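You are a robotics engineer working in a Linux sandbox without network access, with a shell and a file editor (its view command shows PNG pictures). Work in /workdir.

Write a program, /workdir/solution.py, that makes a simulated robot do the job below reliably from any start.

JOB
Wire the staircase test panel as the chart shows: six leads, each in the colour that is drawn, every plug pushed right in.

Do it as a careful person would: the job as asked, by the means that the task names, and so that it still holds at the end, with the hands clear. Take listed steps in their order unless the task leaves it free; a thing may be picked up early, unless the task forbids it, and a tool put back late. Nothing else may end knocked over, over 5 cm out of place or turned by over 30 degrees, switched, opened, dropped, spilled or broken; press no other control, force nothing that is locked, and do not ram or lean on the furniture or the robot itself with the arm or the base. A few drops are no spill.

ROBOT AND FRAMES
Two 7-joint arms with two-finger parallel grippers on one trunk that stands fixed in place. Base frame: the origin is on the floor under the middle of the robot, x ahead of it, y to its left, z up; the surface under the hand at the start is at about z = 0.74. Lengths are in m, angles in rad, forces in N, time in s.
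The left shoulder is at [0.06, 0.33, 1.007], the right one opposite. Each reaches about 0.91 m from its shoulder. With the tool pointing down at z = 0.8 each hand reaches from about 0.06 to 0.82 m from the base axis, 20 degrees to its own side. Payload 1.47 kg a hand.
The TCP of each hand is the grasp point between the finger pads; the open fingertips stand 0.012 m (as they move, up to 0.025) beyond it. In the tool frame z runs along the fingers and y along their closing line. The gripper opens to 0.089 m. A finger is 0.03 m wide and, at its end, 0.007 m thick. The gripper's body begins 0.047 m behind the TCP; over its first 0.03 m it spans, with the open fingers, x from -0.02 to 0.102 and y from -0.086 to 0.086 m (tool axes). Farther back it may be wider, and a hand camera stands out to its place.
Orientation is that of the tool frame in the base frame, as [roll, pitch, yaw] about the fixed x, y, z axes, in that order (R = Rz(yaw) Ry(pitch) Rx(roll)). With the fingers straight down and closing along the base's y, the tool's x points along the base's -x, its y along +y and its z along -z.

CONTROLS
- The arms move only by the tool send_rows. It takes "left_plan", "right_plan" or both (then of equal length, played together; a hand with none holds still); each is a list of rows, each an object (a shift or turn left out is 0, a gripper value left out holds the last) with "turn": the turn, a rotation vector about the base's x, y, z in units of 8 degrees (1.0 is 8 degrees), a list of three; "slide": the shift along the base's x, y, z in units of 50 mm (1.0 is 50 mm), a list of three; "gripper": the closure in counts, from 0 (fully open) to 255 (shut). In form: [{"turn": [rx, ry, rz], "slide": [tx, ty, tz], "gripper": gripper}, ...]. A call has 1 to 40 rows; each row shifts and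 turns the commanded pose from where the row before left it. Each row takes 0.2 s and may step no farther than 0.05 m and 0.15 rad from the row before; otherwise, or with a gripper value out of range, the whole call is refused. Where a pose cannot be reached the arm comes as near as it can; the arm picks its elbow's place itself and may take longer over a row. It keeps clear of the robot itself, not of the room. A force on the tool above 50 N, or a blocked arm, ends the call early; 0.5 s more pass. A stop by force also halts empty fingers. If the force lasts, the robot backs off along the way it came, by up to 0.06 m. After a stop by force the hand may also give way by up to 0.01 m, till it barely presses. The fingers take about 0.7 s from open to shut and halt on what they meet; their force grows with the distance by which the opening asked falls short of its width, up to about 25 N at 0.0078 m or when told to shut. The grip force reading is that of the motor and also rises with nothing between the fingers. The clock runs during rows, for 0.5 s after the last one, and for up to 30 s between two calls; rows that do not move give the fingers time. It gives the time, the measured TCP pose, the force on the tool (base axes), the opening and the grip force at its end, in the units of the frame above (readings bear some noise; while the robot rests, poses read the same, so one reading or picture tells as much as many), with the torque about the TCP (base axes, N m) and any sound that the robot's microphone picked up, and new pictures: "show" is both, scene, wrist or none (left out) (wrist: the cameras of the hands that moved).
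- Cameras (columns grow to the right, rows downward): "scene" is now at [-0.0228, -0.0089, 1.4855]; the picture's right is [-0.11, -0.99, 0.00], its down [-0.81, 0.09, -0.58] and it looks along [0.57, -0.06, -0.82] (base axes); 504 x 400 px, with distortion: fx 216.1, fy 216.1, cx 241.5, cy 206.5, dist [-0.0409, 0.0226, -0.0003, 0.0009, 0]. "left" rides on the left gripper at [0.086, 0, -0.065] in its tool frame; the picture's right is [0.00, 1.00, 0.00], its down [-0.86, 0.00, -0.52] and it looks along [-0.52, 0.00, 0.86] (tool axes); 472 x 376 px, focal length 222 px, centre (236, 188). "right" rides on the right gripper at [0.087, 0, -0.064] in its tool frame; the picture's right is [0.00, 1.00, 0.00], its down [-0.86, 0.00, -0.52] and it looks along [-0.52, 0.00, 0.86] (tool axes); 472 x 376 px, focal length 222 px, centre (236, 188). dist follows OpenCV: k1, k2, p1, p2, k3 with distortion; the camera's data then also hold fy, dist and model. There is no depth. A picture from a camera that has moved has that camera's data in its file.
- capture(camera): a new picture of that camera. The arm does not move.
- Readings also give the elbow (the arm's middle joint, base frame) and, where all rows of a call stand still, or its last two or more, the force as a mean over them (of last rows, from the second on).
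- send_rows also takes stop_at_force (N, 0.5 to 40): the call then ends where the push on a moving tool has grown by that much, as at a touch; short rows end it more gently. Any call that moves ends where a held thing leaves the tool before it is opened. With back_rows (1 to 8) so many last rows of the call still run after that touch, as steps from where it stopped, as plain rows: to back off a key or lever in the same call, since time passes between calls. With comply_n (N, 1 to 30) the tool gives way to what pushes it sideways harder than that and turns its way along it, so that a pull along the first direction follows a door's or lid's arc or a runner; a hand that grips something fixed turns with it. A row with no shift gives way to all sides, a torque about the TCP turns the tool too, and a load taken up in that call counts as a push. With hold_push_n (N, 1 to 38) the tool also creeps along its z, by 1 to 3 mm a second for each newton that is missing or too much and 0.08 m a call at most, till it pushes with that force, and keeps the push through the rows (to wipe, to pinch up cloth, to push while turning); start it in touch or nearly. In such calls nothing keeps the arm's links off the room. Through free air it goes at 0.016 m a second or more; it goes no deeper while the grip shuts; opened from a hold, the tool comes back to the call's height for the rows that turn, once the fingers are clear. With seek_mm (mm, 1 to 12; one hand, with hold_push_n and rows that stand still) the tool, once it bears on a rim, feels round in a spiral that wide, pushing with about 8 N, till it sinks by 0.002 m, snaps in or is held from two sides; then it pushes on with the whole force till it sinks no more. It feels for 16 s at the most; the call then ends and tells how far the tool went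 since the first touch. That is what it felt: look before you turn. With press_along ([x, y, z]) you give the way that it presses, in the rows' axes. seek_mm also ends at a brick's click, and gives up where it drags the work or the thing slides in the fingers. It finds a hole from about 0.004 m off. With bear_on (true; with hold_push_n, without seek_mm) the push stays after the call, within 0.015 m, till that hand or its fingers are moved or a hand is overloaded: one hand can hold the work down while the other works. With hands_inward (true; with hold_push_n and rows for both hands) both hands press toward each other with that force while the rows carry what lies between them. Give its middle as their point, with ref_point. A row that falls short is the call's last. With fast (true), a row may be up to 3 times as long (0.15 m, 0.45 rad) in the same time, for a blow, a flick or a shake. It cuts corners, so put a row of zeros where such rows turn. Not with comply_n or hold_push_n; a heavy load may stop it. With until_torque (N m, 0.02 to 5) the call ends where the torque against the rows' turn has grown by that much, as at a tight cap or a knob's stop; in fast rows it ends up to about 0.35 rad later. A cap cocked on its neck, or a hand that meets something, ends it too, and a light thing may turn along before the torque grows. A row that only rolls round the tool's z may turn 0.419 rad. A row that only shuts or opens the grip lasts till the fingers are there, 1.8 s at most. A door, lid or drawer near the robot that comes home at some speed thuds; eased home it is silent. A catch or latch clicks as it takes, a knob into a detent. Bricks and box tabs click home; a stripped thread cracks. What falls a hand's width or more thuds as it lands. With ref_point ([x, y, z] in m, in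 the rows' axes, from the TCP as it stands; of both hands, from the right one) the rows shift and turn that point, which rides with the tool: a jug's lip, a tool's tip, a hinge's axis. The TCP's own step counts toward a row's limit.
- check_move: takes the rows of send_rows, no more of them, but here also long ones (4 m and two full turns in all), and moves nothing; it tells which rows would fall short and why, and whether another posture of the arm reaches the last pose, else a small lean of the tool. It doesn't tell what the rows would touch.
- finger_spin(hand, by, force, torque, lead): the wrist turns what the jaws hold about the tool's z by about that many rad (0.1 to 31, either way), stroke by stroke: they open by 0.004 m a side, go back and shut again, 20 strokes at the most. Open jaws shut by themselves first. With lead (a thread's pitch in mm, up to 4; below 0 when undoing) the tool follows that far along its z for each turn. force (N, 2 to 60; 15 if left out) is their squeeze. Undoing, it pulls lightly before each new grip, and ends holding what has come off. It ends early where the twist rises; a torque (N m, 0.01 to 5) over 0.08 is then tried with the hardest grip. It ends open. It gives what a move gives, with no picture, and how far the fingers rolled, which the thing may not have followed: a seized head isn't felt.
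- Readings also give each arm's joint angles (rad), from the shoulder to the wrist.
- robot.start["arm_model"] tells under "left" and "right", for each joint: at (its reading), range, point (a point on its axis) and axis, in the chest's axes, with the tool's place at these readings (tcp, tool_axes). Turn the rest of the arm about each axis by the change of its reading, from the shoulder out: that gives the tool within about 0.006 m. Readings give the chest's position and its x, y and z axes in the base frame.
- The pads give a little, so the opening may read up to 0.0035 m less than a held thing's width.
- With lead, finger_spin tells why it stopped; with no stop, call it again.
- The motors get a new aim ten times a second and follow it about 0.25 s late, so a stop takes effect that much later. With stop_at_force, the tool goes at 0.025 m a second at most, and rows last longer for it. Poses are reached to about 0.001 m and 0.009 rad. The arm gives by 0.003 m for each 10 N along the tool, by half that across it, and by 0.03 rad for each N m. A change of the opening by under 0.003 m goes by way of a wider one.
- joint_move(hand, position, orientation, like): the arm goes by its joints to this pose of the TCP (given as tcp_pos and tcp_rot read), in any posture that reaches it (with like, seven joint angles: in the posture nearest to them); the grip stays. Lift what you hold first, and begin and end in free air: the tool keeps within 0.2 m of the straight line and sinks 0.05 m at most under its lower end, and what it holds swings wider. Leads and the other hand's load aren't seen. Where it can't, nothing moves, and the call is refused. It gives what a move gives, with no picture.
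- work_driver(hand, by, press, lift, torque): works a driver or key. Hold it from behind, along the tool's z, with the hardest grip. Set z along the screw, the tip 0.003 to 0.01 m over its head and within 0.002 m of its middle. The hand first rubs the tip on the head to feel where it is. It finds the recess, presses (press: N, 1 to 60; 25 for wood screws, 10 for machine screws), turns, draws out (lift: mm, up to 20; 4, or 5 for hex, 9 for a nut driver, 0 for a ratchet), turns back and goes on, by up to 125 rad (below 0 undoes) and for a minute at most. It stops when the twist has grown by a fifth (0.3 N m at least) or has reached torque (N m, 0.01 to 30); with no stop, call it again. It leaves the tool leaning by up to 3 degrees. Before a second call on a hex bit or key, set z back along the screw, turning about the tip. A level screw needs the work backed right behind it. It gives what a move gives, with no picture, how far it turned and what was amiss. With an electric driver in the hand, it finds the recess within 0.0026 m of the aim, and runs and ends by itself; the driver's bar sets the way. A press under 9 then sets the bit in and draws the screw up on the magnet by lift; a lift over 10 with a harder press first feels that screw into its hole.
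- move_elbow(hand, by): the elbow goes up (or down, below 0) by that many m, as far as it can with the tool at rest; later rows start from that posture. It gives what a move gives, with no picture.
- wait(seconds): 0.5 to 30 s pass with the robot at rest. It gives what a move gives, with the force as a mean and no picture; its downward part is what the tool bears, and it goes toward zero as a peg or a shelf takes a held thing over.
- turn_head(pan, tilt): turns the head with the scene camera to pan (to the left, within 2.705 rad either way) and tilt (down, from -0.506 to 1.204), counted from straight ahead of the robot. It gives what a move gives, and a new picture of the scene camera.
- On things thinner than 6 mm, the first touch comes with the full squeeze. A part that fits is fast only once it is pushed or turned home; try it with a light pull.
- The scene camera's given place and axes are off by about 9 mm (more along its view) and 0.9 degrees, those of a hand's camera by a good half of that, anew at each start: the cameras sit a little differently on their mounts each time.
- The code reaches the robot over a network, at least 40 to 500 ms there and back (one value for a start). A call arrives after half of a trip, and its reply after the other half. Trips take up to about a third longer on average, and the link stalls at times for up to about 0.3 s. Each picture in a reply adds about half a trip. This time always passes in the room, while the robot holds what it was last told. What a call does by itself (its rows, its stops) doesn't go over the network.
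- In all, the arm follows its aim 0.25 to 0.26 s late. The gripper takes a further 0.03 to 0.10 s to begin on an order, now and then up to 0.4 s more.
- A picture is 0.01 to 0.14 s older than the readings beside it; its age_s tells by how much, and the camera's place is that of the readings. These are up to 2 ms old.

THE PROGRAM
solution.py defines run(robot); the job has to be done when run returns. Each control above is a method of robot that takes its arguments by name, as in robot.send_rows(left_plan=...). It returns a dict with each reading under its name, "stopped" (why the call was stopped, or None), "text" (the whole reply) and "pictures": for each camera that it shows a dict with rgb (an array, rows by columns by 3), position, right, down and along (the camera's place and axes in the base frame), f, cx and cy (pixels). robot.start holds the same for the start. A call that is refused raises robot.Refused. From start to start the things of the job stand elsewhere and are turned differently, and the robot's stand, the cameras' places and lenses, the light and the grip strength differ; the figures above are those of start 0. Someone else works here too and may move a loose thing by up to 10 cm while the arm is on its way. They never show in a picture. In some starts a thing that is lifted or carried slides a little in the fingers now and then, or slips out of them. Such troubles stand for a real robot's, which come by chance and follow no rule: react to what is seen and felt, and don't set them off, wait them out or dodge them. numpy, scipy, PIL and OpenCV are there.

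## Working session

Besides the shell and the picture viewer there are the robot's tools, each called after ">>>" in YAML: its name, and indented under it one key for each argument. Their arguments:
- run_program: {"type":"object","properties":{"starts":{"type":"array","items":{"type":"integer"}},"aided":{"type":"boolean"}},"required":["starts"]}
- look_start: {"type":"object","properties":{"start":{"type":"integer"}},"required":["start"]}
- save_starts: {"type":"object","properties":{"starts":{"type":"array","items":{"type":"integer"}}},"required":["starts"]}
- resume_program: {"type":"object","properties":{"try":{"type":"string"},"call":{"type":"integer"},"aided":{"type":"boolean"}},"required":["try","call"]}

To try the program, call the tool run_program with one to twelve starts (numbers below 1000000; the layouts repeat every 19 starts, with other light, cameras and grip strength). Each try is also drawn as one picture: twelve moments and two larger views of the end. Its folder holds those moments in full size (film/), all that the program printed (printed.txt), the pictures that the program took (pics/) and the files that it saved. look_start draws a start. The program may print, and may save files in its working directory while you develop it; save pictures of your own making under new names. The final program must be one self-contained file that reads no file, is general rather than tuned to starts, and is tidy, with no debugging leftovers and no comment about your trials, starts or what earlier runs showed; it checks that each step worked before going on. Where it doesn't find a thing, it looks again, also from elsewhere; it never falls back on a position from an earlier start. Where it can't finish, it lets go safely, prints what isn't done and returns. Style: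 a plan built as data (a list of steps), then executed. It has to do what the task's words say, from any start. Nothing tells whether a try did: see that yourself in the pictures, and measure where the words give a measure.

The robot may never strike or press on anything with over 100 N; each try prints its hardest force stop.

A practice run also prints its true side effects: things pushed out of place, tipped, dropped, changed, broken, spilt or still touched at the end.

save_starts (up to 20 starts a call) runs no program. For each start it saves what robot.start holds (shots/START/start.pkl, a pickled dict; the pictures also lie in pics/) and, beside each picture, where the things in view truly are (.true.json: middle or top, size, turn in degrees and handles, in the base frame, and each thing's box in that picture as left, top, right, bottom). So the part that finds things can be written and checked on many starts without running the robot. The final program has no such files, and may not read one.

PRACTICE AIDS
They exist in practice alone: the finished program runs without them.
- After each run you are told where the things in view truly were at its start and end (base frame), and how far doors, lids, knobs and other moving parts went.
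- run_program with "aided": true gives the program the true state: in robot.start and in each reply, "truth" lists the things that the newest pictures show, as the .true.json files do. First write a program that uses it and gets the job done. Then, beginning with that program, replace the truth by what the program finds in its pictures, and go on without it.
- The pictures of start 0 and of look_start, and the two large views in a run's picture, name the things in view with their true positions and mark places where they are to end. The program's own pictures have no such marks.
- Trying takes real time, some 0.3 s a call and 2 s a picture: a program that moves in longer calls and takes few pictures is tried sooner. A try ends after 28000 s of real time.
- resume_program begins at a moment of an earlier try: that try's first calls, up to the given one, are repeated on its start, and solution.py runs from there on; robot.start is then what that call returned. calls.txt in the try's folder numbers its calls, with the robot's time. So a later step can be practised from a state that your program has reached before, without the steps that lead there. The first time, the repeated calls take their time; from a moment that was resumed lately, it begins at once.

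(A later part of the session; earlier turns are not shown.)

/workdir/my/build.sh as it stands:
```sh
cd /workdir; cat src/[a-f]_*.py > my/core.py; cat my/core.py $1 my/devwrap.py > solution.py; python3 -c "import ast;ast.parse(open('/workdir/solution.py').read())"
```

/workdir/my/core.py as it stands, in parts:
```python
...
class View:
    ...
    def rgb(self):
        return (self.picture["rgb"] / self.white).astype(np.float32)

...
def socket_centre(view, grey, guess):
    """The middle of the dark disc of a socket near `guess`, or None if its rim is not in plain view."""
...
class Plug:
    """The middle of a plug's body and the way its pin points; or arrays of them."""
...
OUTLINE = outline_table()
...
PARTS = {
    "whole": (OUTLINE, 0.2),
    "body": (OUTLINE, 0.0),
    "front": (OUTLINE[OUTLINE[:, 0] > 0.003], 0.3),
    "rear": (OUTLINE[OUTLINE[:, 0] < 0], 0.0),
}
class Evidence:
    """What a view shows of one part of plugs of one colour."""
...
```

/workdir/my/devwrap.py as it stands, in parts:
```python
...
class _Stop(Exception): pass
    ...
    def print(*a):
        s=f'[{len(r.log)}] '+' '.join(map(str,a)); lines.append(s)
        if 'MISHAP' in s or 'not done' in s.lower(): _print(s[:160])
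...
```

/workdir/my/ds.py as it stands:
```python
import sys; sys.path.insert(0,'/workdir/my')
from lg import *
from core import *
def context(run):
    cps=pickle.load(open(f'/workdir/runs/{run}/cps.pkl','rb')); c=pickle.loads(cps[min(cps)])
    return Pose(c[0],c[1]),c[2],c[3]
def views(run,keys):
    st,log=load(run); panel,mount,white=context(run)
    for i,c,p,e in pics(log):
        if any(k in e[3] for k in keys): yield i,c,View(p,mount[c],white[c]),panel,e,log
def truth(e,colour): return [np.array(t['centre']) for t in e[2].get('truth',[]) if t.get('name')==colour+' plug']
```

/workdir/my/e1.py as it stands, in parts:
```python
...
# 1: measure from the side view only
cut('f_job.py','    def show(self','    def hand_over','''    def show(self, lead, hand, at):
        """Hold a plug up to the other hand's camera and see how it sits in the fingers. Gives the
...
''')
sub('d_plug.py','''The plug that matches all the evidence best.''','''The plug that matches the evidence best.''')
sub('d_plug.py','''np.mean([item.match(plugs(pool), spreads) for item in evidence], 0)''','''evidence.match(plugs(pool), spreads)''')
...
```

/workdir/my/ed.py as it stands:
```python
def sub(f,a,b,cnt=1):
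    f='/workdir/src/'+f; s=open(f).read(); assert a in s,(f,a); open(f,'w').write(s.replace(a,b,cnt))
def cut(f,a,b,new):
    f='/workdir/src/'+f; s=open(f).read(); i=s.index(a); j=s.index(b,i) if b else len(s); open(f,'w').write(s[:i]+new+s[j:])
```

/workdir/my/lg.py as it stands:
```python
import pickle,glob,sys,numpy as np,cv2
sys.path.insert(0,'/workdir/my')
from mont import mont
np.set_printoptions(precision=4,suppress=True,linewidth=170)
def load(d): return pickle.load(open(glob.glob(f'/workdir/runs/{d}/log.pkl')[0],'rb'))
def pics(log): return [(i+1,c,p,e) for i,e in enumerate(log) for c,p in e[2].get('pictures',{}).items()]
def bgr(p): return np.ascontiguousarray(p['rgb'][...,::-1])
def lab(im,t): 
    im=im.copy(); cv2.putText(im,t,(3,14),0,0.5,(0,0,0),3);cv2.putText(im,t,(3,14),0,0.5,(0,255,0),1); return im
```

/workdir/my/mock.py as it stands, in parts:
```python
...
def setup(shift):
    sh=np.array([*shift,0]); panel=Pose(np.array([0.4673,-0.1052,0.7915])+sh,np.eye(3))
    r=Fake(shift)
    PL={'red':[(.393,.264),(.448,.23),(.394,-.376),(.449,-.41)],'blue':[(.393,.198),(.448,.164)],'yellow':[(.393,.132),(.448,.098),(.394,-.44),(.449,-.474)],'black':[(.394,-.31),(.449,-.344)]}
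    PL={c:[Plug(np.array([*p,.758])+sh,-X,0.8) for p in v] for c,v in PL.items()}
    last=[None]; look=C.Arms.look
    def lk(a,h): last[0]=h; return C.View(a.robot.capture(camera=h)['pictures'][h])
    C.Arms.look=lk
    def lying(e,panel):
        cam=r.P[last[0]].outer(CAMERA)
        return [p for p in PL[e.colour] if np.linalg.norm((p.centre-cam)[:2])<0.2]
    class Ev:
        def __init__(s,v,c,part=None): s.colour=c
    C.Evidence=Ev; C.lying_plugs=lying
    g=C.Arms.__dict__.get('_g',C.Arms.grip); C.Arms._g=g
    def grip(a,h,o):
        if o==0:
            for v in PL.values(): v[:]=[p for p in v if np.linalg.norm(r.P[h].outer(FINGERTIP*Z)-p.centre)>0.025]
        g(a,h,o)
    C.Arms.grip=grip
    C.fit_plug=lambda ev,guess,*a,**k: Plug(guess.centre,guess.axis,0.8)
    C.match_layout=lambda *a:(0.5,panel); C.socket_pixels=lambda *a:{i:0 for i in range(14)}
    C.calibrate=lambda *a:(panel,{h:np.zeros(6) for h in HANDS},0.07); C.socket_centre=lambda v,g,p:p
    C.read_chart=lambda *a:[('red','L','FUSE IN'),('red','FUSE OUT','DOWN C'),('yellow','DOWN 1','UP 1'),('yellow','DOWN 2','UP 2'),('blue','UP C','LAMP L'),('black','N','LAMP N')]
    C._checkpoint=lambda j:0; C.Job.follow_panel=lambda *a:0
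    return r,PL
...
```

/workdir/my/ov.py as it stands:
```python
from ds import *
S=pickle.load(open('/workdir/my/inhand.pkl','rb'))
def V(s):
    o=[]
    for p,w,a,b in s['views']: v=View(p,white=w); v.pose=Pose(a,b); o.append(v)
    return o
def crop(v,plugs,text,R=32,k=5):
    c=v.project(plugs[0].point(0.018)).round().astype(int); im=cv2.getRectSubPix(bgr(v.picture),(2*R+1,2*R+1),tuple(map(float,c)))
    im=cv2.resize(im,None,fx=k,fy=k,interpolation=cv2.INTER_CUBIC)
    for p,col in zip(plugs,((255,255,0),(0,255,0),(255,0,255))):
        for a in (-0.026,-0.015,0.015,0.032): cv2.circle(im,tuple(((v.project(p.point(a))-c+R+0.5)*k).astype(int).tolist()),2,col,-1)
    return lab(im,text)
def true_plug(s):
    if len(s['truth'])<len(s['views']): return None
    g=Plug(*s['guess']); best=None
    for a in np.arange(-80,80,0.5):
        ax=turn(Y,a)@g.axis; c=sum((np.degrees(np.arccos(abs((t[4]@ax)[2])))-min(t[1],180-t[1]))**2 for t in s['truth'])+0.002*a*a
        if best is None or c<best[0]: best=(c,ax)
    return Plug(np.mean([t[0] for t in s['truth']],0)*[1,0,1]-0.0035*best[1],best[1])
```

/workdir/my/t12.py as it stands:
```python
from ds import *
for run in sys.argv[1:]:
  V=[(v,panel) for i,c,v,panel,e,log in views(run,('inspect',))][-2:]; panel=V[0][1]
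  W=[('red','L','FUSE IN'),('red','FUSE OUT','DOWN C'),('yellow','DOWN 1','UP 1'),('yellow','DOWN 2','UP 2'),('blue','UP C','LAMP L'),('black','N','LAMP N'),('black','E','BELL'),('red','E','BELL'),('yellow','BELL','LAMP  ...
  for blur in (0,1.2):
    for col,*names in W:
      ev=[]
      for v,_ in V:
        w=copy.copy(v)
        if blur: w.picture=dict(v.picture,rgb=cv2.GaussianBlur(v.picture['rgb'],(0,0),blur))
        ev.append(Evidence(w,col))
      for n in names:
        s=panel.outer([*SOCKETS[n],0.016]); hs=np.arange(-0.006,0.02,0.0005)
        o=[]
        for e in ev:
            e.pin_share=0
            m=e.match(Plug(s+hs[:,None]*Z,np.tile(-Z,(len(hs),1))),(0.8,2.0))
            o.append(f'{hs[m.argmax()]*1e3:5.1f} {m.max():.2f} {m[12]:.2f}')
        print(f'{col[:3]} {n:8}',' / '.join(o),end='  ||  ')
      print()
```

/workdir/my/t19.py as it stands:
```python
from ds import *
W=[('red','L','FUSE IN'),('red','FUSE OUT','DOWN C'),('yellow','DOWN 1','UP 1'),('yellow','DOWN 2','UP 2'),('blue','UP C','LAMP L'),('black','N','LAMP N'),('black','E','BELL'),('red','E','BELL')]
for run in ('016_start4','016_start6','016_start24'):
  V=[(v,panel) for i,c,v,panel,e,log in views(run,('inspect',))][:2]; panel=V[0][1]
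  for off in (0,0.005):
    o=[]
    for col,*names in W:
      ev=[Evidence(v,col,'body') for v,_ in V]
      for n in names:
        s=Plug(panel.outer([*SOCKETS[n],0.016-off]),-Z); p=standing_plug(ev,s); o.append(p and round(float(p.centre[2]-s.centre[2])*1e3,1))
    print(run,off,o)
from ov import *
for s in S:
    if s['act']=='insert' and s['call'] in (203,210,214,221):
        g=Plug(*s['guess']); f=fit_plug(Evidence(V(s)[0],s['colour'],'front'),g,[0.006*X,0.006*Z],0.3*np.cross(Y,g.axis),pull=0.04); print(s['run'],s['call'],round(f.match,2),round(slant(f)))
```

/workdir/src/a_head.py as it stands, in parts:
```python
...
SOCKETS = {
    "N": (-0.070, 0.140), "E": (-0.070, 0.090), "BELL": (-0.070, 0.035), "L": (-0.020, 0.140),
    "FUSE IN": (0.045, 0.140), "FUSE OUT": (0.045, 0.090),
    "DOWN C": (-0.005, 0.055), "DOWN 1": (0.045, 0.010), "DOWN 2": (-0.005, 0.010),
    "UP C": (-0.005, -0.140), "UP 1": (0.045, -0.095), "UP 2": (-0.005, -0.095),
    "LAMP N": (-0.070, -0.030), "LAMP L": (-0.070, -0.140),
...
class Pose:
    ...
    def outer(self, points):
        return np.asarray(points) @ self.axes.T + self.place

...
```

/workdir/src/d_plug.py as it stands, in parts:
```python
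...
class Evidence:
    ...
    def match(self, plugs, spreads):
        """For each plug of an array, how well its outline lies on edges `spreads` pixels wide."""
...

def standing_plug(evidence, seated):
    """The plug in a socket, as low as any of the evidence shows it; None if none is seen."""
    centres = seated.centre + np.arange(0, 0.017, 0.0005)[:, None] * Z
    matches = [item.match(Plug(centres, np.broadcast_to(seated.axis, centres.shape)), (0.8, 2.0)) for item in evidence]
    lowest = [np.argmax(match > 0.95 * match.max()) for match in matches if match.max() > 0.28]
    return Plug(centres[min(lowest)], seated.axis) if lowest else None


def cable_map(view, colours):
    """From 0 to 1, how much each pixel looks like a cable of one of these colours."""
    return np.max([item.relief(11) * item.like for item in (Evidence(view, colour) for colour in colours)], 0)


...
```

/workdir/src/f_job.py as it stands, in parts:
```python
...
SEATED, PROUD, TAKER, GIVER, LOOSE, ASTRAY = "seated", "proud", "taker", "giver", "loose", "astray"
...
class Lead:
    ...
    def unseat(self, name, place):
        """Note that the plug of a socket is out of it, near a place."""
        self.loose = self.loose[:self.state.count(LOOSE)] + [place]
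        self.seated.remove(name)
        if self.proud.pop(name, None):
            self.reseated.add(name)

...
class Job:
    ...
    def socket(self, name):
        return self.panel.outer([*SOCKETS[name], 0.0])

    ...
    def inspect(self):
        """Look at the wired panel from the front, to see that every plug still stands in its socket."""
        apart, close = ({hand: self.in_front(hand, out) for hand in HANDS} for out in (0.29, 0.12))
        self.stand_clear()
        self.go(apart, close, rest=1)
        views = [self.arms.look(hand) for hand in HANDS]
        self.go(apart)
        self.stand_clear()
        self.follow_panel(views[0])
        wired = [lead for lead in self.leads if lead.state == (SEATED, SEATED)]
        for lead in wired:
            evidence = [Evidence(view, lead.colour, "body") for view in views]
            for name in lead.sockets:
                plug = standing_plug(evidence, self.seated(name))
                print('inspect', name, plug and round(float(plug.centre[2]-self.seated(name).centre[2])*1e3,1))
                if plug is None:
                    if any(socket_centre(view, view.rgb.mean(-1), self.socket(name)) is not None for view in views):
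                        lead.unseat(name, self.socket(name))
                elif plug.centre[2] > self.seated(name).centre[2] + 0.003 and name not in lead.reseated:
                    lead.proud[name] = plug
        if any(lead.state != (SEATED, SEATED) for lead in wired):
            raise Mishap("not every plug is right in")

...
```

```bash
cd /workdir/my && export OMP_NUM_THREADS=1 OPENBLAS_NUM_THREADS=1 && python - <<'E'
from ed import *
sub('d_plug.py','np.argmax(match > 0.95 * match.max()) for match in matches if match.max() > 0.28','match.argmax() for match in matches if match.max() > max(0.28, 0.7 * np.max(matches))')
sub('d_plug.py','as low as any of the evidence shows it','as low as any clear view shows it')
E
cd .. && sh my/build.sh && cd my && timeout 300 python t19.py | head -6; timeout 100 python t12.py 016_start6 | head -6
```

```text
016_start4 0 [0.0, 0.0, 0.0, 0.0, 0.0, 1.0, 0.5, 0.0, 0.0, 0.5, 0.0, 0.0, None, None, None, None]
016_start4 0.005 [4.5, 4.5, 5.0, 4.0, 4.5, 6.0, 5.5, 4.5, 4.0, 5.5, 1.0, 1.5, 0.5, 0.5, None, None]
016_start6 0 [0.0, 0.0, 0.0, 0.0, 0.0, 6.0, 0.0, 0.0, 0.0, 1.5, 0.0, 0.0, None, None, None, None]
016_start6 0.005 [4.5, 4.0, 4.0, 4.5, 4.5, 11.0, 5.0, 4.0, 4.0, 6.5, 0.0, 0.5, 0.0, 0.0, None, None]
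016_start24 0 [0.0, 0.0, 0.0, 0.5, 0.5, 0.0, 0.5, 0.0, 0.0, 1.0, 0.0, 0.0, None, None, None, None]
016_start24 0.005 [5.0, 4.5, 5.0, 5.5, 5.5, 5.0, 5.5, 5.0, 5.0, 6.0, 1.5, 1.5, 1.0, 2.0, None, None]
red L          0.0 0.59 0.59 /  -0.5 0.54 0.53  ||  red FUSE IN   -1.0 0.60 0.58 /  -0.5 0.74 0.73  ||  
red FUSE OUT  -0.5 0.60 0.60 /  -1.0 0.63 0.62  ||  red DOWN C    -0.5 0.66 0.66 /   0.0 0.72 0.72  ||  
yel DOWN 1    -0.5 0.71 0.70 /   0.5 0.32 0.32  ||  yel UP 1       6.0 0.66 0.59 /   6.0 0.45 0.43  ||  
yel DOWN 2     0.0 0.70 0.70 /   0.5 0.69 0.68  ||  yel UP 2      -1.0 0.81 0.77 /   1.5 0.58 0.57  ||  
blu UP C      -1.0 0.86 0.84 /   0.0 0.67 0.67  ||  blu LAMP L    -5.5 0.00 0.00 /   1.5 0.58 0.58  ||  
bla N         -5.5 0.75 0.62 /  -6.0 0.00 0.00  ||  bla LAMP N    -3.5 0.87 0.74 /  -4.5 0.84 0.69  ||  
```

```bash
cd /workdir/my && export OMP_NUM_THREADS=1 OPENBLAS_NUM_THREADS=1 && cat > t20.py <<'E'
from ds import *
from ov import crop
W=[('red','L','FUSE IN'),('red','FUSE OUT','DOWN C'),('yellow','DOWN 1','UP 1'),('yellow','DOWN 2','UP 2'),('blue','UP C','LAMP L'),('black','N','LAMP N')]
for run in ('016_start4','016_start6','016_start24'):
  V=[(v,panel,e) for i,c,v,panel,e,log in views(run,('inspect',))][:2]; panel=V[0][1]
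  for off in (0,0.005,0.008):
    o=[]
    for col,*names in W:
      ev=[Evidence(v[0],col,'body') for v in V]
      for n in names:
        c=panel.outer([*SOCKETS[n],0.016-off])+np.arange(0,0.017,0.0005)[:,None]*Z
        m=np.mean([e.match(Plug(c,np.broadcast_to(-Z,c.shape)),(0.8,2.0)) for e in ev],0)
        o.append(round(float(m[:3].max()/m.max()),2))
    print(run,off,o)
  if run=='016_start6':
    print([t.round(3).tolist() for t in truth(V[0][2],'yellow')])
    s=Plug(panel.outer([*SOCKETS['UP 1'],0.016]),-Z)
    cv2.imwrite('m.png',np.hstack([crop(v[0],[Plug(s.centre+0.018*Z,-Z),s][::1],'',R=36,k=6) for v in V]))
E
timeout 200 python t20.py
```

```text
016_start4 0 [1.0, 1.0, 1.0, 1.0, 1.0, 1.0, 1.0, 1.0, 1.0, 1.0, 1.0, 1.0]
016_start4 0.005 [0.9, 0.76, 0.82, 0.91, 0.84, 0.82, 0.9, 0.87, 0.73, 0.93, 1.0, 0.98]
016_start4 0.008 [0.69, 0.55, 0.65, 0.7, 0.74, 0.73, 0.69, 0.69, 0.55, 0.7, 0.78, 0.7]
016_start6 0 [1.0, 1.0, 1.0, 1.0, 1.0, 0.94, 1.0, 1.0, 1.0, 1.0, 1.0, 1.0]
016_start6 0.005 [0.76, 0.9, 0.89, 0.9, 0.88, 0.87, 0.92, 0.9, 0.86, 0.89, 1.0, 1.0]
016_start6 0.008 [0.61, 0.67, 0.76, 0.7, 0.72, 0.74, 0.67, 0.7, 0.6, 0.6, 0.9, 0.72]
[[0.462, -0.095, 0.804], [0.462, -0.2, 0.804], [0.412, -0.095, 0.804], [0.412, -0.2, 0.804]]
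016_start24 0 [1.0, 1.0, 1.0, 1.0, 1.0, 1.0, 1.0, 1.0, 1.0, 1.0, 1.0, 1.0]
016_start24 0.005 [0.84, 0.8, 0.85, 0.86, 0.88, 0.84, 0.89, 0.86, 0.82, 0.81, 1.0, 0.98]
016_start24 0.008 [0.64, 0.61, 0.77, 0.71, 0.74, 0.73, 0.73, 0.72, 0.62, 0.64, 0.78, 0.71]
```

View /workdir/my/m.png

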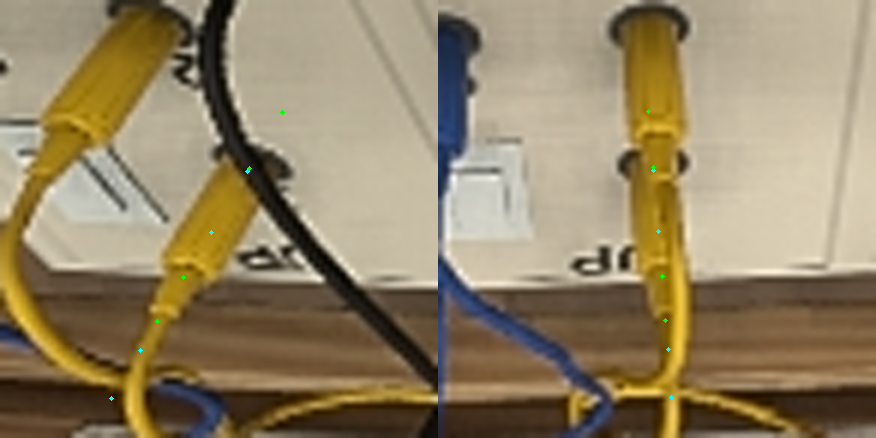

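```bash
cd /workdir/my && export OMP_NUM_THREADS=1 OPENBLAS_NUM_THREADS=1 && cat > t20.py <<'E'
from ds import *
import core
core.PARTS['top']=(OUTLINE[OUTLINE[:,0]<-0.01],0)
W=[('red','L','FUSE IN'),('red','FUSE OUT','DOWN C'),('yellow','DOWN 1','UP 1'),('yellow','DOWN 2','UP 2'),('blue','UP C','LAMP L'),('black','N','LAMP N'),('black','E','BELL'),('red','E','BELL')]
for part in ('rear','top'):
 for run in ('016_start4','016_start6','016_start24'):
  V=[(v,panel,e) for i,c,v,panel,e,log in views(run,('inspect',))][:2]; panel=V[0][1]
  for off in (0,0.005):
    o=[]
    for col,*names in W:
      ev=[Evidence(v[0],col,part) for v in V]
      for n in names:
        c=panel.outer([*SOCKETS[n],0.016-off])+np.arange(0,0.017,0.0005)[:,None]*Z
        m=np.sum([e.match(Plug(c,np.broadcast_to(-Z,c.shape)),(0.8,2.0)) for e in ev],0)
        o.append(f'{m.argmax()/2:g}/{m[:3].max()/m.max():.1f}' if m.max()>0.3 else '-')
    print(part,run,off,*o)
E
timeout 200 python t20.py
```

```text
rear 016_start4 0 0/1.0 0/1.0 0/1.0 0/1.0 0/1.0 0.5/1.0 0/1.0 0/1.0 2.5/1.0 0/1.0 0/1.0 0/1.0 - - - -
rear 016_start4 0.005 1/1.0 2.5/1.0 3/1.0 1/1.0 0/1.0 2/1.0 1/1.0 0.5/1.0 1.5/1.0 0.5/1.0 1.5/1.0 1.5/1.0 - - - -
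rear 016_start6 0 0/1.0 0/1.0 0/1.0 0/1.0 0/1.0 0/1.0 0/1.0 0/1.0 0/1.0 0/1.0 0.5/1.0 0/1.0 - - - -
rear 016_start6 0.005 1.5/1.0 1/1.0 2/1.0 0.5/1.0 0/1.0 2/1.0 1/1.0 0/1.0 2/1.0 2/0.9 2/0.9 0.5/1.0 - - - -
rear 016_start24 0 0/1.0 0/1.0 0/1.0 0/1.0 0/1.0 0/1.0 0/1.0 0/1.0 0/1.0 0/1.0 0/1.0 0/1.0 - - - -
rear 016_start24 0.005 1/1.0 2.5/1.0 1.5/1.0 0.5/1.0 1/1.0 2/1.0 0.5/1.0 0.5/1.0 2/1.0 1/1.0 0/1.0 1/1.0 - - - -
top 016_start4 0 0/1.0 0/1.0 0/1.0 0/1.0 0/1.0 0.5/1.0 0/1.0 0/1.0 2.5/0.9 0/1.0 0/1.0 0/1.0 - - - -
top 016_start4 0.005 1/1.0 2.5/1.0 3/1.0 1/1.0 0/1.0 0/1.0 1/1.0 0.5/1.0 1.5/1.0 0.5/1.0 1.5/1.0 1.5/1.0 - - - -
top 016_start6 0 0/1.0 0/1.0 0/1.0 0/1.0 0/1.0 0/1.0 0/1.0 0/1.0 0/1.0 0/1.0 0/1.0 0/1.0 - - - -
top 016_start6 0.005 1.5/1.0 0.5/1.0 1.5/1.0 0.5/1.0 0/1.0 0.5/1.0 1/1.0 0/1.0 2/1.0 2/0.9 2/0.9 0.5/1.0 - - - -
top 016_start24 0 - 0/1.0 0/1.0 0/1.0 0/1.0 0/1.0 0/1.0 0/1.0 0/1.0 0/1.0 0/1.0 0/1.0 - - - -
top 016_start24 0.005 1/1.0 2/1.0 1.5/1.0 0.5/1.0 0.5/1.0 1.5/1.0 0.5/1.0 0.5/1.0 2/1.0 1/1.0 0/1.0 0.5/1.0 - - - -
```

```bash
cd /workdir/my && export OMP_NUM_THREADS=1 OPENBLAS_NUM_THREADS=1 && python - <<'E'
from ed import *
cut('d_plug.py','def standing_plug','def cable_map','''def standing_plug(evidence, seated, margin):
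    """The plug in a socket: `seated` itself, unless a higher one matches better by a margin.
    None if no plug is seen there."""
    centres = seated.centre + np.arange(0, 0.017, 0.0005)[:, None] * Z
    match = sum(item.match(Plug(centres, np.broadcast_to(seated.axis, centres.shape)), (0.8, 2.0)) for item in evidence)
    if match.max() < 0.3:
        return None
    return seated if match[:3].max() > (1 - margin) * match.max() else Plug(centres[match.argmax()], seated.axis)


''')
cut('f_job.py','        for lead in wired:\n','        if any(lead.state != (SEATED','''        # A plug snaps into its seat and pops out of it.
        heard_in = self.arms.sounds.count("snap") - self.arms.sounds.count("pop")
        margin = 0.2 if heard_in >= sum(len(lead.seated) for lead in self.leads) else 0.05
        print('heard', heard_in)
        for lead in wired:
            evidence = [Evidence(view, lead.colour, "body") for view in views]
            for name in lead.sockets:
                seated = self.seated(name)
                plug = standing_plug(evidence, seated, margin)
                print('inspect', name, plug and round(float(plug.centre[2]-self.seated(name).centre[2])*1e3,1))
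                if plug is None:
                    if any(socket_centre(view, view.rgb.mean(-1), self.socket(name)) is not None for view in views):
                        lead.unseat(name, self.socket(name))
                elif plug is not seated and name not in lead.reseated:
                    lead.proud[name] = plug
''')
E
sed -i 's/C._checkpoint=lambda j:0;/C._checkpoint=lambda j:0; C.standing_plug=lambda e,s,m:s;/' mock.py
cd .. && sh my/build.sh && cd my && time timeout 500 python mock.py 2>&1 | cut -c1-420
```

```text
[('the yellow lead from UP 1 to DOWN 1', 'left'), ('the yellow lead from DOWN 2 to UP 2', 'right'), ('the red lead from FUSE OUT to DOWN C', 'left'), ('the red lead from FUSE IN to L', 'right'), ('the black lead from N to LAMP N', 'right'), ('the blue lead from UP C to LAMP L', 'left')]
Traceback (most recent call last):
  File "/workdir/my/mock.py", line 98, in <module>
    C.run(r); print(shift,round(r.t),r.n,r.pics,{k:round(v,3) for k,v in r.worst.items() if v>0.616})
    ~~~~~^^^
  File "/workdir/my/core.py", line 1308, in run
    job.execute(steps)
    ~~~~~~~~~~~^^^^^^^
  File "/workdir/my/core.py", line 1249, in execute
    getattr(self, step.action)(step.lead)
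    ~~~~~~~~~~~~~~~~~~~~~~~~~~^^^^^^^^^^^
  File "/workdir/my/core.py", line 1047, in pick
    if self.can_reach(hand, plug) and lies_clear(view, self.cables(lead, view, plug.centre), plug).all()]
                                                       ~~~~~~~~~~~^^^^^^^^^^^^^^^^^^^^^^^^^
  File "/workdir/my/core.py", line 1019, in cables
    return cable_map(view, {other.colour for other in self.leads if on_mat or other.seated or other is lead})
  File "/workdir/my/core.py", line 439, in cable_map
    return np.max([item.relief(11) * item.like for item in (Evidence(view, colour) for colour in colours)], 0)
                   ^^^^^^^^^^^
AttributeError: 'Ev' object has no attribute 'relief'
real	0m2.274s
user	0m1.384s
sys	0m0.125s
```

```bash
cd /workdir/my && export OMP_NUM_THREADS=1 OPENBLAS_NUM_THREADS=1 && sed -i 's/C.standing_plug=lambda e,s,m:s;/C.standing_plug=lambda e,s,m:(Plug(s.centre+0.005*Z,s.axis) if np.linalg.norm(panel.inner(s.centre)[:2]-SOCKETS["UP 1"])<0.01 else s); C.cable_map=lambda *a:0; C.lies_clear=lambda *a:np.array([True]);/' mock.py && time timeout 500 python mock.py 2>&1 | cut -c1-420
```

```text
[('the yellow lead from UP 1 to DOWN 1', 'left'), ('the yellow lead from DOWN 2 to UP 2', 'right'), ('the red lead from FUSE OUT to DOWN C', 'left'), ('the red lead from FUSE IN to L', 'right'), ('the black lead from N to LAMP N', 'right'), ('the blue lead from UP C to LAMP L', 'left')]
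MISHAP inspect not every plug is right in
(0, 0) 547 226 63 {'pick/locate/look_down': np.float64(0.619)}
{'read_chart': 2, 'calibrate': 27, 'find_leads': 1, 'pick/locate/look_down': 40, 'pick/pinch': 37, 'pick/pinch/grip': 11, 'hand_over/show': 24, 'hand_over': 68, 'hand_over/grip': 22, 'insert/carry': 21, 'insert/show': 34, 'insert': 77, 'insert/grip': 12, 'insert/withdraw': 78, 'inspect/stand_clear': 15, 'inspect': 15, 'unplug': 13, 'unplug/grip': 1}
{'pick/pinch': 37, 'pick/pinch/grip': 41, 'hand_over/show': 32, 'hand_over': 7, 'hand_over/grip': 7, 'insert/show': 14, 'insert': 26, 'insert/grip': 49, 'insert/withdraw': 47}
  left resets 8 max|q| [1.6 1.  1.3 2.8 1.4 1.3 2.4] min j6 0.33 calibrate 7 swivel -36.0 25.0 short set()
    [-14, 18, 0, -26, 1, 0, -15, -18, -10, -4, -2, -23, 0, 0, -6, -6, 0, 0, 0, 0, -1, -6, 5, -2, 14, 0, 0, -2, 4, -1, 5] {'hand_over/grip': np.float64(0.34), 'calibrate': np.float64(0.33), 'pick/locate/look_down': np.float64(0.4), 'hand_over': np.float64(0.34), 'pick/pinch': np.float64(0.43), 'insert': np.float64(0.48), 'pick/pinch/grip': np.float64(0.43), 'insert/show': np.float64(0.41)}
  right resets 8 max|q| [1.4 1.3 1.2 2.9 1.6 1.6 2.7] min j6 0.17 hand_over 83 swivel -56.0 11.0 short set()
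    [-24, 1, 1, 1, 0, 1, -1, 0, 2, 0, -7, -7, 2, 1, -15, 1, 8, -2, 0, 1, 7, -2, -6, 0, -6, 0, -35, -6, 3, -33, -21] {'hand_over/grip': np.float64(0.17), 'calibrate': np.float64(0.44), 'pick/locate/look_down': np.float64(0.24), 'hand_over': np.float64(0.17), 'hand_over/show': np.float64(0.46), 'pick/pinch': np.float64(0.43), 'pick/pinch/grip': np.float64(0.43)}
MISHAP inspect not every plug is right in
(-0.05, 0) 546 226 63 {}
{'pick/pinch': 37, 'pick/pinch/grip': 41, 'hand_over/show': 32, 'hand_over': 7, 'hand_over/grip': 7, 'insert/show': 14, 'insert': 26, 'insert/grip': 49, 'insert/withdraw': 47}
  left resets 8 max|q| [1.4 1.  1.2 2.9 1.4 1.4 2.4] min j6 0.25 hand_over 50 swivel -58.0 22.0 short set()
    [-15, 6, 2, -37, 6, 4, -16, -20, -11, -3, 1, -46, -3, -5, -3, -4, 0, -3, 0, 1, 0, -11, 5, -22, 13, 0, 1, -2, 2, -7, 6] {'hand_over/grip': np.float64(0.25), 'calibrate': np.float64(0.25), 'pick/locate/look_down': np.float64(0.31), 'hand_over': np.float64(0.25), 'pick/pinch': np.float64(0.42), 'insert': np.float64(0.44), 'pick/pinch/grip': np.float64(0.42), 'insert/show': np.float64(0.37)}
  right resets 8 max|q| [1.4 1.6 1.2 3.  1.7 1.7 2.6] min j6 0.36 hand_over 83 swivel -67.0 19.0 short set()
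    [-25, 4, 2, 3, 0, 0, 0, 0, 4, -1, 0, 0, 1, -2, -24, 2, 16, -8, 0, 1, 13, -3, -4, 0, -9, 2, -49, -8, 0, -42, -23] {'hand_over/grip': np.float64(0.36), 'insert/carry': np.float64(0.5), 'calibrate': np.float64(0.42), 'pick/locate/look_down': np.float64(0.4), 'hand_over': np.float64(0.36), 'hand_over/show': np.float64(0.43), 'pick/pinch': np.float64(0.42), 'pick/pinch/grip': np.float64(0.42)}
MISHAP inspect not every plug is right in
(0.1, 0.05) 533 226 63 {'pick/locate/look_down': np.float64(0.621), 'hand_over/show': np.float64(0.618), 'insert/withdraw': np.float64(0.625)}
{'pick/pinch': 37, 'pick/pinch/grip': 41, 'hand_over/show': 32, 'hand_over': 7, 'hand_over/grip': 7, 'insert/show': 14, 'insert': 26, 'insert/grip': 49, 'insert/withdraw': 47}
  left resets 3 max|q| [1.4 1.  0.9 2.6 1.3 1.5 2.6] min j6 0.41 calibrate 8 swivel -18.0 23.0 short set()
    [-12, 1, 0, 2, -1, -8, -13, -18, -8, -5, 4, 1, 1, -2, 0, -8, -3, 0, -1, -3, -3, 0, 1, -2, 7, 0, -3, 2, 2, 2, 1] {'calibrate': np.float64(0.41)}
  right resets 3 max|q| [1.5 0.9 1.  2.6 1.3 1.6 2.8] min j6 0.43 calibrate 3 swivel -22.0 22.0 short set()
    [-21, 0, 0, 0, 4, 5, 2, 0, 0, 0, -9, -11, -2, 0, -4, 2, 2, -2, 0, 0, 1, 2, -9, -1, 0, 0, -2, -3, 3, -4, -14] {'calibrate': np.float64(0.43), 'hand_over/grip': np.float64(0.44), 'pick/locate/look_down': np.float64(0.5), 'hand_over': np.float64(0.44)}
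real	0m31.993s
user	0m26.696s
sys	0m0.203s
```

```bash
cd /workdir && rm -rf my/src_bak4 && cp -r src my/src_bak4 && sh my/build.sh && python -c "import ast;ast.parse(open('solution.py').read())" && df -h /workdir | tail -1
```

```text
/dev/vda        252G  2.1G   80G   3% /
```

>>> run_program:
  starts: [100,115,116,117,118,139,143,150]
  aided: true

```text
start 100: the program ran to its end; ended at 609 s after 295 calls; force stops 0; side effects: none; picture: runs/017_start100/film.png
truly, at the start (base frame, m): red test lead middle [0.538, 0.25, 0.754]; red plug middle [0.393, 0.264, 0.758], turned -90.0 degrees; red plug middle [0.448, 0.23, 0.758], turned -90.0 degrees; red test lead middle [0.539, -0.39, 0.754]; red plug middle [0.394, -0.376, 0.758], turned -90.0 degrees; red plug middle [0.449, -0.41, 0.758], turned -90.0 degrees; yellow test lead middle [0.538, 0.118, 0.754]; yellow plug middle [0.393, 0.132, 0.758], turned -90.0 degrees; yellow plug middle [0.448, 0.098, 0.758], turned -90.0 degrees; yellow test lead middle [0.538, -0.454, 0.754]; yellow plug middle [0.394, -0.44, 0.758], turned -90.0 degrees; yellow plug middle [0.449, -0.474, 0.758], turned -90.0 degrees; blue test lead middle [0.538, 0.184, 0.754]; blue plug middle [0.393, 0.198, 0.758], turned -90.0 degrees; blue plug middle [0.448, 0.164, 0.758], turned -90.0 degrees; black test lead middle [0.539, -0.324, 0.754]
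truly, at the end (base frame, m): red test lead middle [0.557, -0.022, 0.84]; red plug middle [0.462, -0.05, 0.804], turned -138.0 degrees; red plug middle [0.512, -0.015, 0.804], turned -91.0 degrees; red test lead middle [0.506, -0.008, 0.875]; red plug middle [0.512, 0.035, 0.804], turned -90.0 degrees; red plug middle [0.447, 0.035, 0.804], turned 41.0 degrees; yellow test lead middle [0.577, -0.173, 0.829]; yellow plug middle [0.512, -0.095, 0.803], turned -139.0 degrees; yellow plug middle [0.512, -0.2, 0.804], turned -89.0 degrees; yellow test lead middle [0.531, -0.165, 0.857]; yellow plug middle [0.462, -0.095, 0.804], turned -90.0 degrees; yellow plug middle [0.462, -0.2, 0.804], turned 28.0 degrees; blue test lead middle [0.501, -0.24, 0.84]; blue plug middle [0.397, -0.245, 0.804], turned -135.0 degrees; blue plug middle [0.462, -0.245, 0.804], turned -90.0 degrees; black test lead middle [0.458, -0.068, 0.872]
real 1140 cpu 29 began 17:28:10

start 115: the program ran to its end; ended at 561 s after 290 calls; force stops 0; side effects: none; picture: runs/017_start115/film.png
truly, at the start (base frame, m): red test lead middle [0.488, 0.25, 0.754]; red plug middle [0.343, 0.264, 0.758], turned -90.0 degrees; red plug middle [0.398, 0.23, 0.758], turned -90.0 degrees; red test lead middle [0.489, -0.39, 0.754]; red plug middle [0.344, -0.376, 0.758], turned -90.0 degrees; red plug middle [0.399, -0.41, 0.758], turned -90.0 degrees; yellow test lead middle [0.488, 0.118, 0.754]; yellow plug middle [0.343, 0.132, 0.758], turned -90.0 degrees; yellow plug middle [0.398, 0.098, 0.758], turned -90.0 degrees; yellow test lead middle [0.488, -0.454, 0.754]; yellow plug middle [0.344, -0.44, 0.758], turned -90.0 degrees; yellow plug middle [0.399, -0.474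, 0.758], turned -90.0 degrees; blue test lead middle [0.488, 0.183, 0.754]; blue plug middle [0.343, 0.198, 0.758], turned -90.0 degrees; blue plug middle [0.398, 0.164, 0.758], turned -90.0 degrees; black test lead middle [0.489, -0.324, 0.754]
truly, at the end (base frame, m): red test lead middle [0.508, -0.027, 0.838]; red plug middle [0.412, -0.05, 0.804], turned -137.0 degrees; red plug middle [0.462, -0.015, 0.804], turned -90.0 degrees; red test lead middle [0.457, -0.027, 0.86]; red plug middle [0.462, 0.035, 0.803], turned -90.0 degrees; red plug middle [0.397, 0.035, 0.804], turned 0.0 degrees; yellow test lead middle [0.527, -0.171, 0.827]; yellow plug middle [0.462, -0.095, 0.804], turned -135.0 degrees; yellow plug middle [0.462, -0.2, 0.804], turned -90.0 degrees; yellow test lead middle [0.48, -0.171, 0.842]; yellow plug middle [0.412, -0.095, 0.804], turned -91.0 degrees; yellow plug middle [0.412, -0.2, 0.804], turned -2.0 degrees; blue test lead middle [0.452, -0.236, 0.846]; blue plug middle [0.347, -0.245, 0.804], turned -135.0 degrees; blue plug middle [0.412, -0.245, 0.804], turned -89.0 degrees; black test lead middle [0.415, -0.055, 0.861]
real 1119 cpu 23 began 17:27:33

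start 116: the program ran to its end; ended at 689 s after 290 calls; force stops 0; side effects: none; picture: runs/017_start116/film.png
truly, at the start (base frame, m): red test lead middle [0.638, 0.3, 0.754]; red plug middle [0.493, 0.314, 0.758], turned -90.0 degrees; red plug middle [0.548, 0.28, 0.758], turned -90.0 degrees; red test lead middle [0.639, -0.34, 0.754]; red plug middle [0.494, -0.326, 0.758], turned -90.0 degrees; red plug middle [0.549, -0.36, 0.758], turned -90.0 degrees; yellow test lead middle [0.638, 0.168, 0.754]; yellow plug middle [0.493, 0.182, 0.758], turned -90.0 degrees; yellow plug middle [0.548, 0.148, 0.758], turned -90.0 degrees; yellow test lead middle [0.638, -0.404, 0.754]; yellow plug middle [0.494, -0.39, 0.758], turned -90.0 degrees; yellow plug middle [0.549, -0.424, 0.758], turned -90.0 degrees; blue test lead middle [0.638, 0.234, 0.754]; blue plug middle [0.493, 0.248, 0.758], turned -90.0 degrees; blue plug middle [0.548, 0.214, 0.758], turned -90.0 degrees; black test lead middle [0.639, -0.274, 0.754]
truly, at the end (base frame, m): red test lead middle [0.653, 0.0, 0.832]; red plug middle [0.562, 0.0, 0.803], turned -135.0 degrees; red plug middle [0.612, 0.035, 0.804], turned -133.0 degrees; red test lead middle [0.604, 0.022, 0.859]; red plug middle [0.612, 0.085, 0.803], turned -91.0 degrees; red plug middle [0.547, 0.085, 0.804], turned -9.0 degrees; yellow test lead middle [0.678, -0.124, 0.832]; yellow plug middle [0.612, -0.045, 0.803], turned -138.0 degrees; yellow plug middle [0.612, -0.15, 0.803], turned -91.0 degrees; yellow test lead middle [0.625, -0.11, 0.831]; yellow plug middle [0.562, -0.045, 0.803], turned -91.0 degrees; yellow plug middle [0.562, -0.15, 0.803], turned 72.0 degrees; blue test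 lead middle [0.601, -0.188, 0.838]; blue plug middle [0.497, -0.195, 0.804], turned -135.0 degrees; blue plug middle [0.562, -0.195, 0.804], turned -90.0 degrees; black test lead middle [0.565, -0.006, 0.859]
real 1314 cpu 25 began 17:27:32

start 117: the program ran to its end; ended at 604 s after 298 calls; force stops 0; side effects: none; picture: runs/017_start117/film.png
truly, at the start (base frame, m): red test lead middle [0.538, 0.3, 0.754]; red plug middle [0.393, 0.314, 0.758], turned -90.0 degrees; red plug middle [0.448, 0.28, 0.758], turned -90.0 degrees; red test lead middle [0.539, -0.34, 0.754]; red plug middle [0.394, -0.326, 0.758], turned -90.0 degrees; red plug middle [0.449, -0.36, 0.758], turned -90.0 degrees; yellow test lead middle [0.538, 0.168, 0.754]; yellow plug middle [0.393, 0.182, 0.758], turned -90.0 degrees; yellow plug middle [0.448, 0.148, 0.758], turned -90.0 degrees; yellow test lead middle [0.538, -0.404, 0.754]; yellow plug middle [0.394, -0.39, 0.758], turned -90.0 degrees; yellow plug middle [0.449, -0.424, 0.758], turned -90.0 degrees; blue test lead middle [0.538, 0.234, 0.754]; blue plug middle [0.393, 0.248, 0.758], turned -90.0 degrees; blue plug middle [0.448, 0.214, 0.758], turned -90.0 degrees; black test lead middle [0.539, -0.274, 0.754]
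truly, at the end (base frame, m): red test lead middle [0.558, 0.024, 0.839]; red plug middle [0.462, -0.001, 0.804], turned -137.0 degrees; red plug middle [0.512, 0.034, 0.803], turned -89.0 degrees; red test lead middle [0.504, 0.022, 0.86]; red plug middle [0.512, 0.084, 0.804], turned -89.0 degrees; red plug middle [0.447, 0.084, 0.804], turned 2.0 degrees; yellow test lead middle [0.576, -0.122, 0.825]; yellow plug middle [0.512, -0.046, 0.804], turned -136.0 degrees; yellow plug middle [0.512, -0.151, 0.804], turned -89.0 degrees; yellow test lead middle [0.53, -0.122, 0.843]; yellow plug middle [0.462, -0.046, 0.803], turned -91.0 degrees; yellow plug middle [0.462, -0.151, 0.803], turned -5.0 degrees; blue test lead middle [0.502, -0.188, 0.845]; blue plug middle [0.397, -0.196, 0.804], turned -135.0 degrees; blue plug middle [0.462, -0.196, 0.804], turned -90.0 degrees; black test lead middle [0.465, -0.005, 0.86]
real 1193 cpu 25 began 17:28:08

start 118: the program ran to its end; ended at 617 s after 299 calls; force stops 0; side effects: none; picture: runs/017_start118/film.png
truly, at the start (base frame, m): red test lead middle [0.588, 0.3, 0.754]; red plug middle [0.443, 0.314, 0.758], turned -90.0 degrees; red plug middle [0.498, 0.28, 0.758], turned -90.0 degrees; red test lead middle [0.589, -0.34, 0.754]; red plug middle [0.444, -0.326, 0.758], turned -90.0 degrees; red plug middle [0.499, -0.36, 0.758], turned -90.0 degrees; yellow test lead middle [0.588, 0.168, 0.754]; yellow plug middle [0.443, 0.182, 0.758], turned -90.0 degrees; yellow plug middle [0.498, 0.148, 0.758], turned -90.0 degrees; yellow test lead middle [0.588, -0.404, 0.754]; yellow plug middle [0.444, -0.39, 0.758], turned -90.0 degrees; yellow plug middle [0.499, -0.424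, 0.758], turned -90.0 degrees; blue test lead middle [0.588, 0.234, 0.754]; blue plug middle [0.443, 0.248, 0.758], turned -90.0 degrees; blue plug middle [0.498, 0.214, 0.758], turned -90.0 degrees; black test lead middle [0.589, -0.274, 0.754]
truly, at the end (base frame, m): red test lead middle [0.608, 0.026, 0.839]; red plug middle [0.512, 0.0, 0.804], turned -134.0 degrees; red plug middle [0.562, 0.035, 0.803], turned -90.0 degrees; red test lead middle [0.555, 0.022, 0.859]; red plug middle [0.562, 0.085, 0.804], turned -89.0 degrees; red plug middle [0.497, 0.085, 0.804], turned -12.0 degrees; yellow test lead middle [0.628, -0.124, 0.832]; yellow plug middle [0.562, -0.045, 0.804], turned -137.0 degrees; yellow plug middle [0.562, -0.15, 0.804], turned -89.0 degrees; yellow test lead middle [0.578, -0.112, 0.83]; yellow plug middle [0.512, -0.045, 0.804], turned -90.0 degrees; yellow plug middle [0.512, -0.15, 0.804], turned 30.0 degrees; blue test lead middle [0.55, -0.187, 0.838]; blue plug middle [0.447, -0.195, 0.804], turned -134.0 degrees; blue plug middle [0.512, -0.195, 0.804], turned -90.0 degrees; black test lead middle [0.515, -0.006, 0.859]
real 1114 cpu 24 began 17:28:10

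start 139: the program ran to its end; ended at 606 s after 300 calls; force stops 0; side effects: none; picture: runs/017_start139/film.png
truly, at the start (base frame, m): red test lead middle [0.488, 0.25, 0.754]; red plug middle [0.343, 0.264, 0.758], turned -90.0 degrees; red plug middle [0.398, 0.23, 0.758], turned -90.0 degrees; red test lead middle [0.489, -0.39, 0.754]; red plug middle [0.344, -0.376, 0.758], turned -90.0 degrees; red plug middle [0.399, -0.41, 0.758], turned -90.0 degrees; yellow test lead middle [0.488, 0.118, 0.754]; yellow plug middle [0.343, 0.132, 0.758], turned -90.0 degrees; yellow plug middle [0.398, 0.098, 0.758], turned -90.0 degrees; yellow test lead middle [0.488, -0.454, 0.754]; yellow plug middle [0.344, -0.44, 0.758], turned -90.0 degrees; yellow plug middle [0.399, -0.474, 0.758], turned -90.0 degrees; blue test lead middle [0.488, 0.183, 0.754]; blue plug middle [0.343, 0.198, 0.758], turned -90.0 degrees; blue plug middle [0.398, 0.164, 0.758], turned -90.0 degrees; black test lead middle [0.489, -0.324, 0.754]
truly, at the end (base frame, m): red test lead middle [0.508, -0.025, 0.838]; red plug middle [0.412, -0.05, 0.804], turned -135.0 degrees; red plug middle [0.462, -0.015, 0.804], turned -90.0 degrees; red test lead middle [0.455, -0.028, 0.86]; red plug middle [0.462, 0.035, 0.803], turned -91.0 degrees; red plug middle [0.397, 0.035, 0.804], turned -1.0 degrees; yellow test lead middle [0.527, -0.172, 0.828]; yellow plug middle [0.462, -0.095, 0.804], turned -135.0 degrees; yellow plug middle [0.462, -0.2, 0.804], turned -90.0 degrees; yellow test lead middle [0.48, -0.172, 0.843]; yellow plug middle [0.412, -0.095, 0.804], turned -91.0 degrees; yellow plug middle [0.412, -0.2, 0.804], turned 1.0 degrees; blue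 test lead middle [0.452, -0.24, 0.845]; blue plug middle [0.348, -0.245, 0.804], turned -137.0 degrees; blue plug middle [0.412, -0.245, 0.804], turned -90.0 degrees; black test lead middle [0.416, -0.055, 0.86]
real 1191 cpu 22 began 17:27:35

start 143: the program ran to its end; ended at 569 s after 295 calls; force stops 0; side effects: none; picture: runs/017_start143/film.png
truly, at the start (base frame, m): red test lead middle [0.638, 0.3, 0.754]; red plug middle [0.494, 0.314, 0.758], turned -90.0 degrees; red plug middle [0.549, 0.28, 0.758], turned -90.0 degrees; red test lead middle [0.638, -0.34, 0.754]; red plug middle [0.494, -0.326, 0.758], turned -90.0 degrees; red plug middle [0.549, -0.36, 0.758], turned -90.0 degrees; yellow test lead middle [0.638, 0.167, 0.754]; yellow plug middle [0.494, 0.182, 0.758], turned -90.0 degrees; yellow plug middle [0.549, 0.148, 0.758], turned -90.0 degrees; yellow test lead middle [0.638, -0.405, 0.754]; yellow plug middle [0.494, -0.39, 0.758], turned -90.0 degrees; yellow plug middle [0.549, -0.424, 0.758], turned -90.0 degrees; blue test lead middle [0.638, 0.233, 0.754]; blue plug middle [0.494, 0.248, 0.758], turned -90.0 degrees; blue plug middle [0.549, 0.214, 0.758], turned -90.0 degrees; black test lead middle [0.639, -0.274, 0.754]
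truly, at the end (base frame, m): red test lead middle [0.653, -0.001, 0.831]; red plug middle [0.562, 0.0, 0.804], turned -136.0 degrees; red plug middle [0.612, 0.035, 0.804], turned -135.0 degrees; red test lead middle [0.605, 0.022, 0.86]; red plug middle [0.612, 0.085, 0.803], turned -91.0 degrees; red plug middle [0.547, 0.085, 0.804], turned -1.0 degrees; yellow test lead middle [0.678, -0.124, 0.834]; yellow plug middle [0.612, -0.045, 0.804], turned -136.0 degrees; yellow plug middle [0.612, -0.15, 0.803], turned -91.0 degrees; yellow test lead middle [0.625, -0.108, 0.831]; yellow plug middle [0.562, -0.045, 0.804], turned -89.0 degrees; yellow plug middle [0.562, -0.15, 0.804], turned 71.0 degrees; blue test lead middle [0.6, -0.187, 0.84]; blue plug middle [0.497, -0.195, 0.804], turned -135.0 degrees; blue plug middle [0.562, -0.195, 0.803], turned -90.0 degrees; black test lead middle [0.565, -0.005, 0.86]
real 1136 cpu 26 began 17:28:04

start 150: the program ran to its end; ended at 635 s after 301 calls; force stops 0; side effects: none; picture: runs/017_start150/film.png
truly, at the start (base frame, m): red test lead middle [0.588, 0.3, 0.754]; red plug middle [0.443, 0.314, 0.758], turned -90.0 degrees; red plug middle [0.498, 0.28, 0.758], turned -90.0 degrees; red test lead middle [0.589, -0.34, 0.754]; red plug middle [0.444, -0.326, 0.758], turned -90.0 degrees; red plug middle [0.499, -0.36, 0.758], turned -90.0 degrees; yellow test lead middle [0.588, 0.168, 0.754]; yellow plug middle [0.443, 0.182, 0.758], turned -90.0 degrees; yellow plug middle [0.498, 0.148, 0.758], turned -90.0 degrees; yellow test lead middle [0.588, -0.404, 0.754]; yellow plug middle [0.444, -0.39, 0.758], turned -90.0 degrees; yellow plug middle [0.499, -0.424, 0.758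], turned -90.0 degrees; blue test lead middle [0.588, 0.234, 0.754]; blue plug middle [0.443, 0.248, 0.758], turned -90.0 degrees; blue plug middle [0.498, 0.214, 0.758], turned -90.0 degrees; black test lead middle [0.589, -0.274, 0.754]
truly, at the end (base frame, m): red test lead middle [0.608, 0.025, 0.839]; red plug middle [0.512, 0.0, 0.804], turned -135.0 degrees; red plug middle [0.562, 0.035, 0.804], turned -90.0 degrees; red test lead middle [0.555, 0.022, 0.86]; red plug middle [0.562, 0.085, 0.803], turned -91.0 degrees; red plug middle [0.497, 0.085, 0.804], turned -12.0 degrees; yellow test lead middle [0.628, -0.122, 0.828]; yellow plug middle [0.562, -0.045, 0.804], turned -135.0 degrees; yellow plug middle [0.562, -0.15, 0.804], turned -90.0 degrees; yellow test lead middle [0.58, -0.118, 0.856]; yellow plug middle [0.512, -0.045, 0.804], turned -90.0 degrees; yellow plug middle [0.512, -0.15, 0.804], turned 29.0 degrees; blue test lead middle [0.552, -0.186, 0.856]; blue plug middle [0.447, -0.195, 0.804], turned -134.0 degrees; blue plug middle [0.512, -0.195, 0.804], turned -90.0 degrees; black test lead middle [0.515, -0.005, 0.86]
real 1198 cpu 30 began 17:27:35
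```

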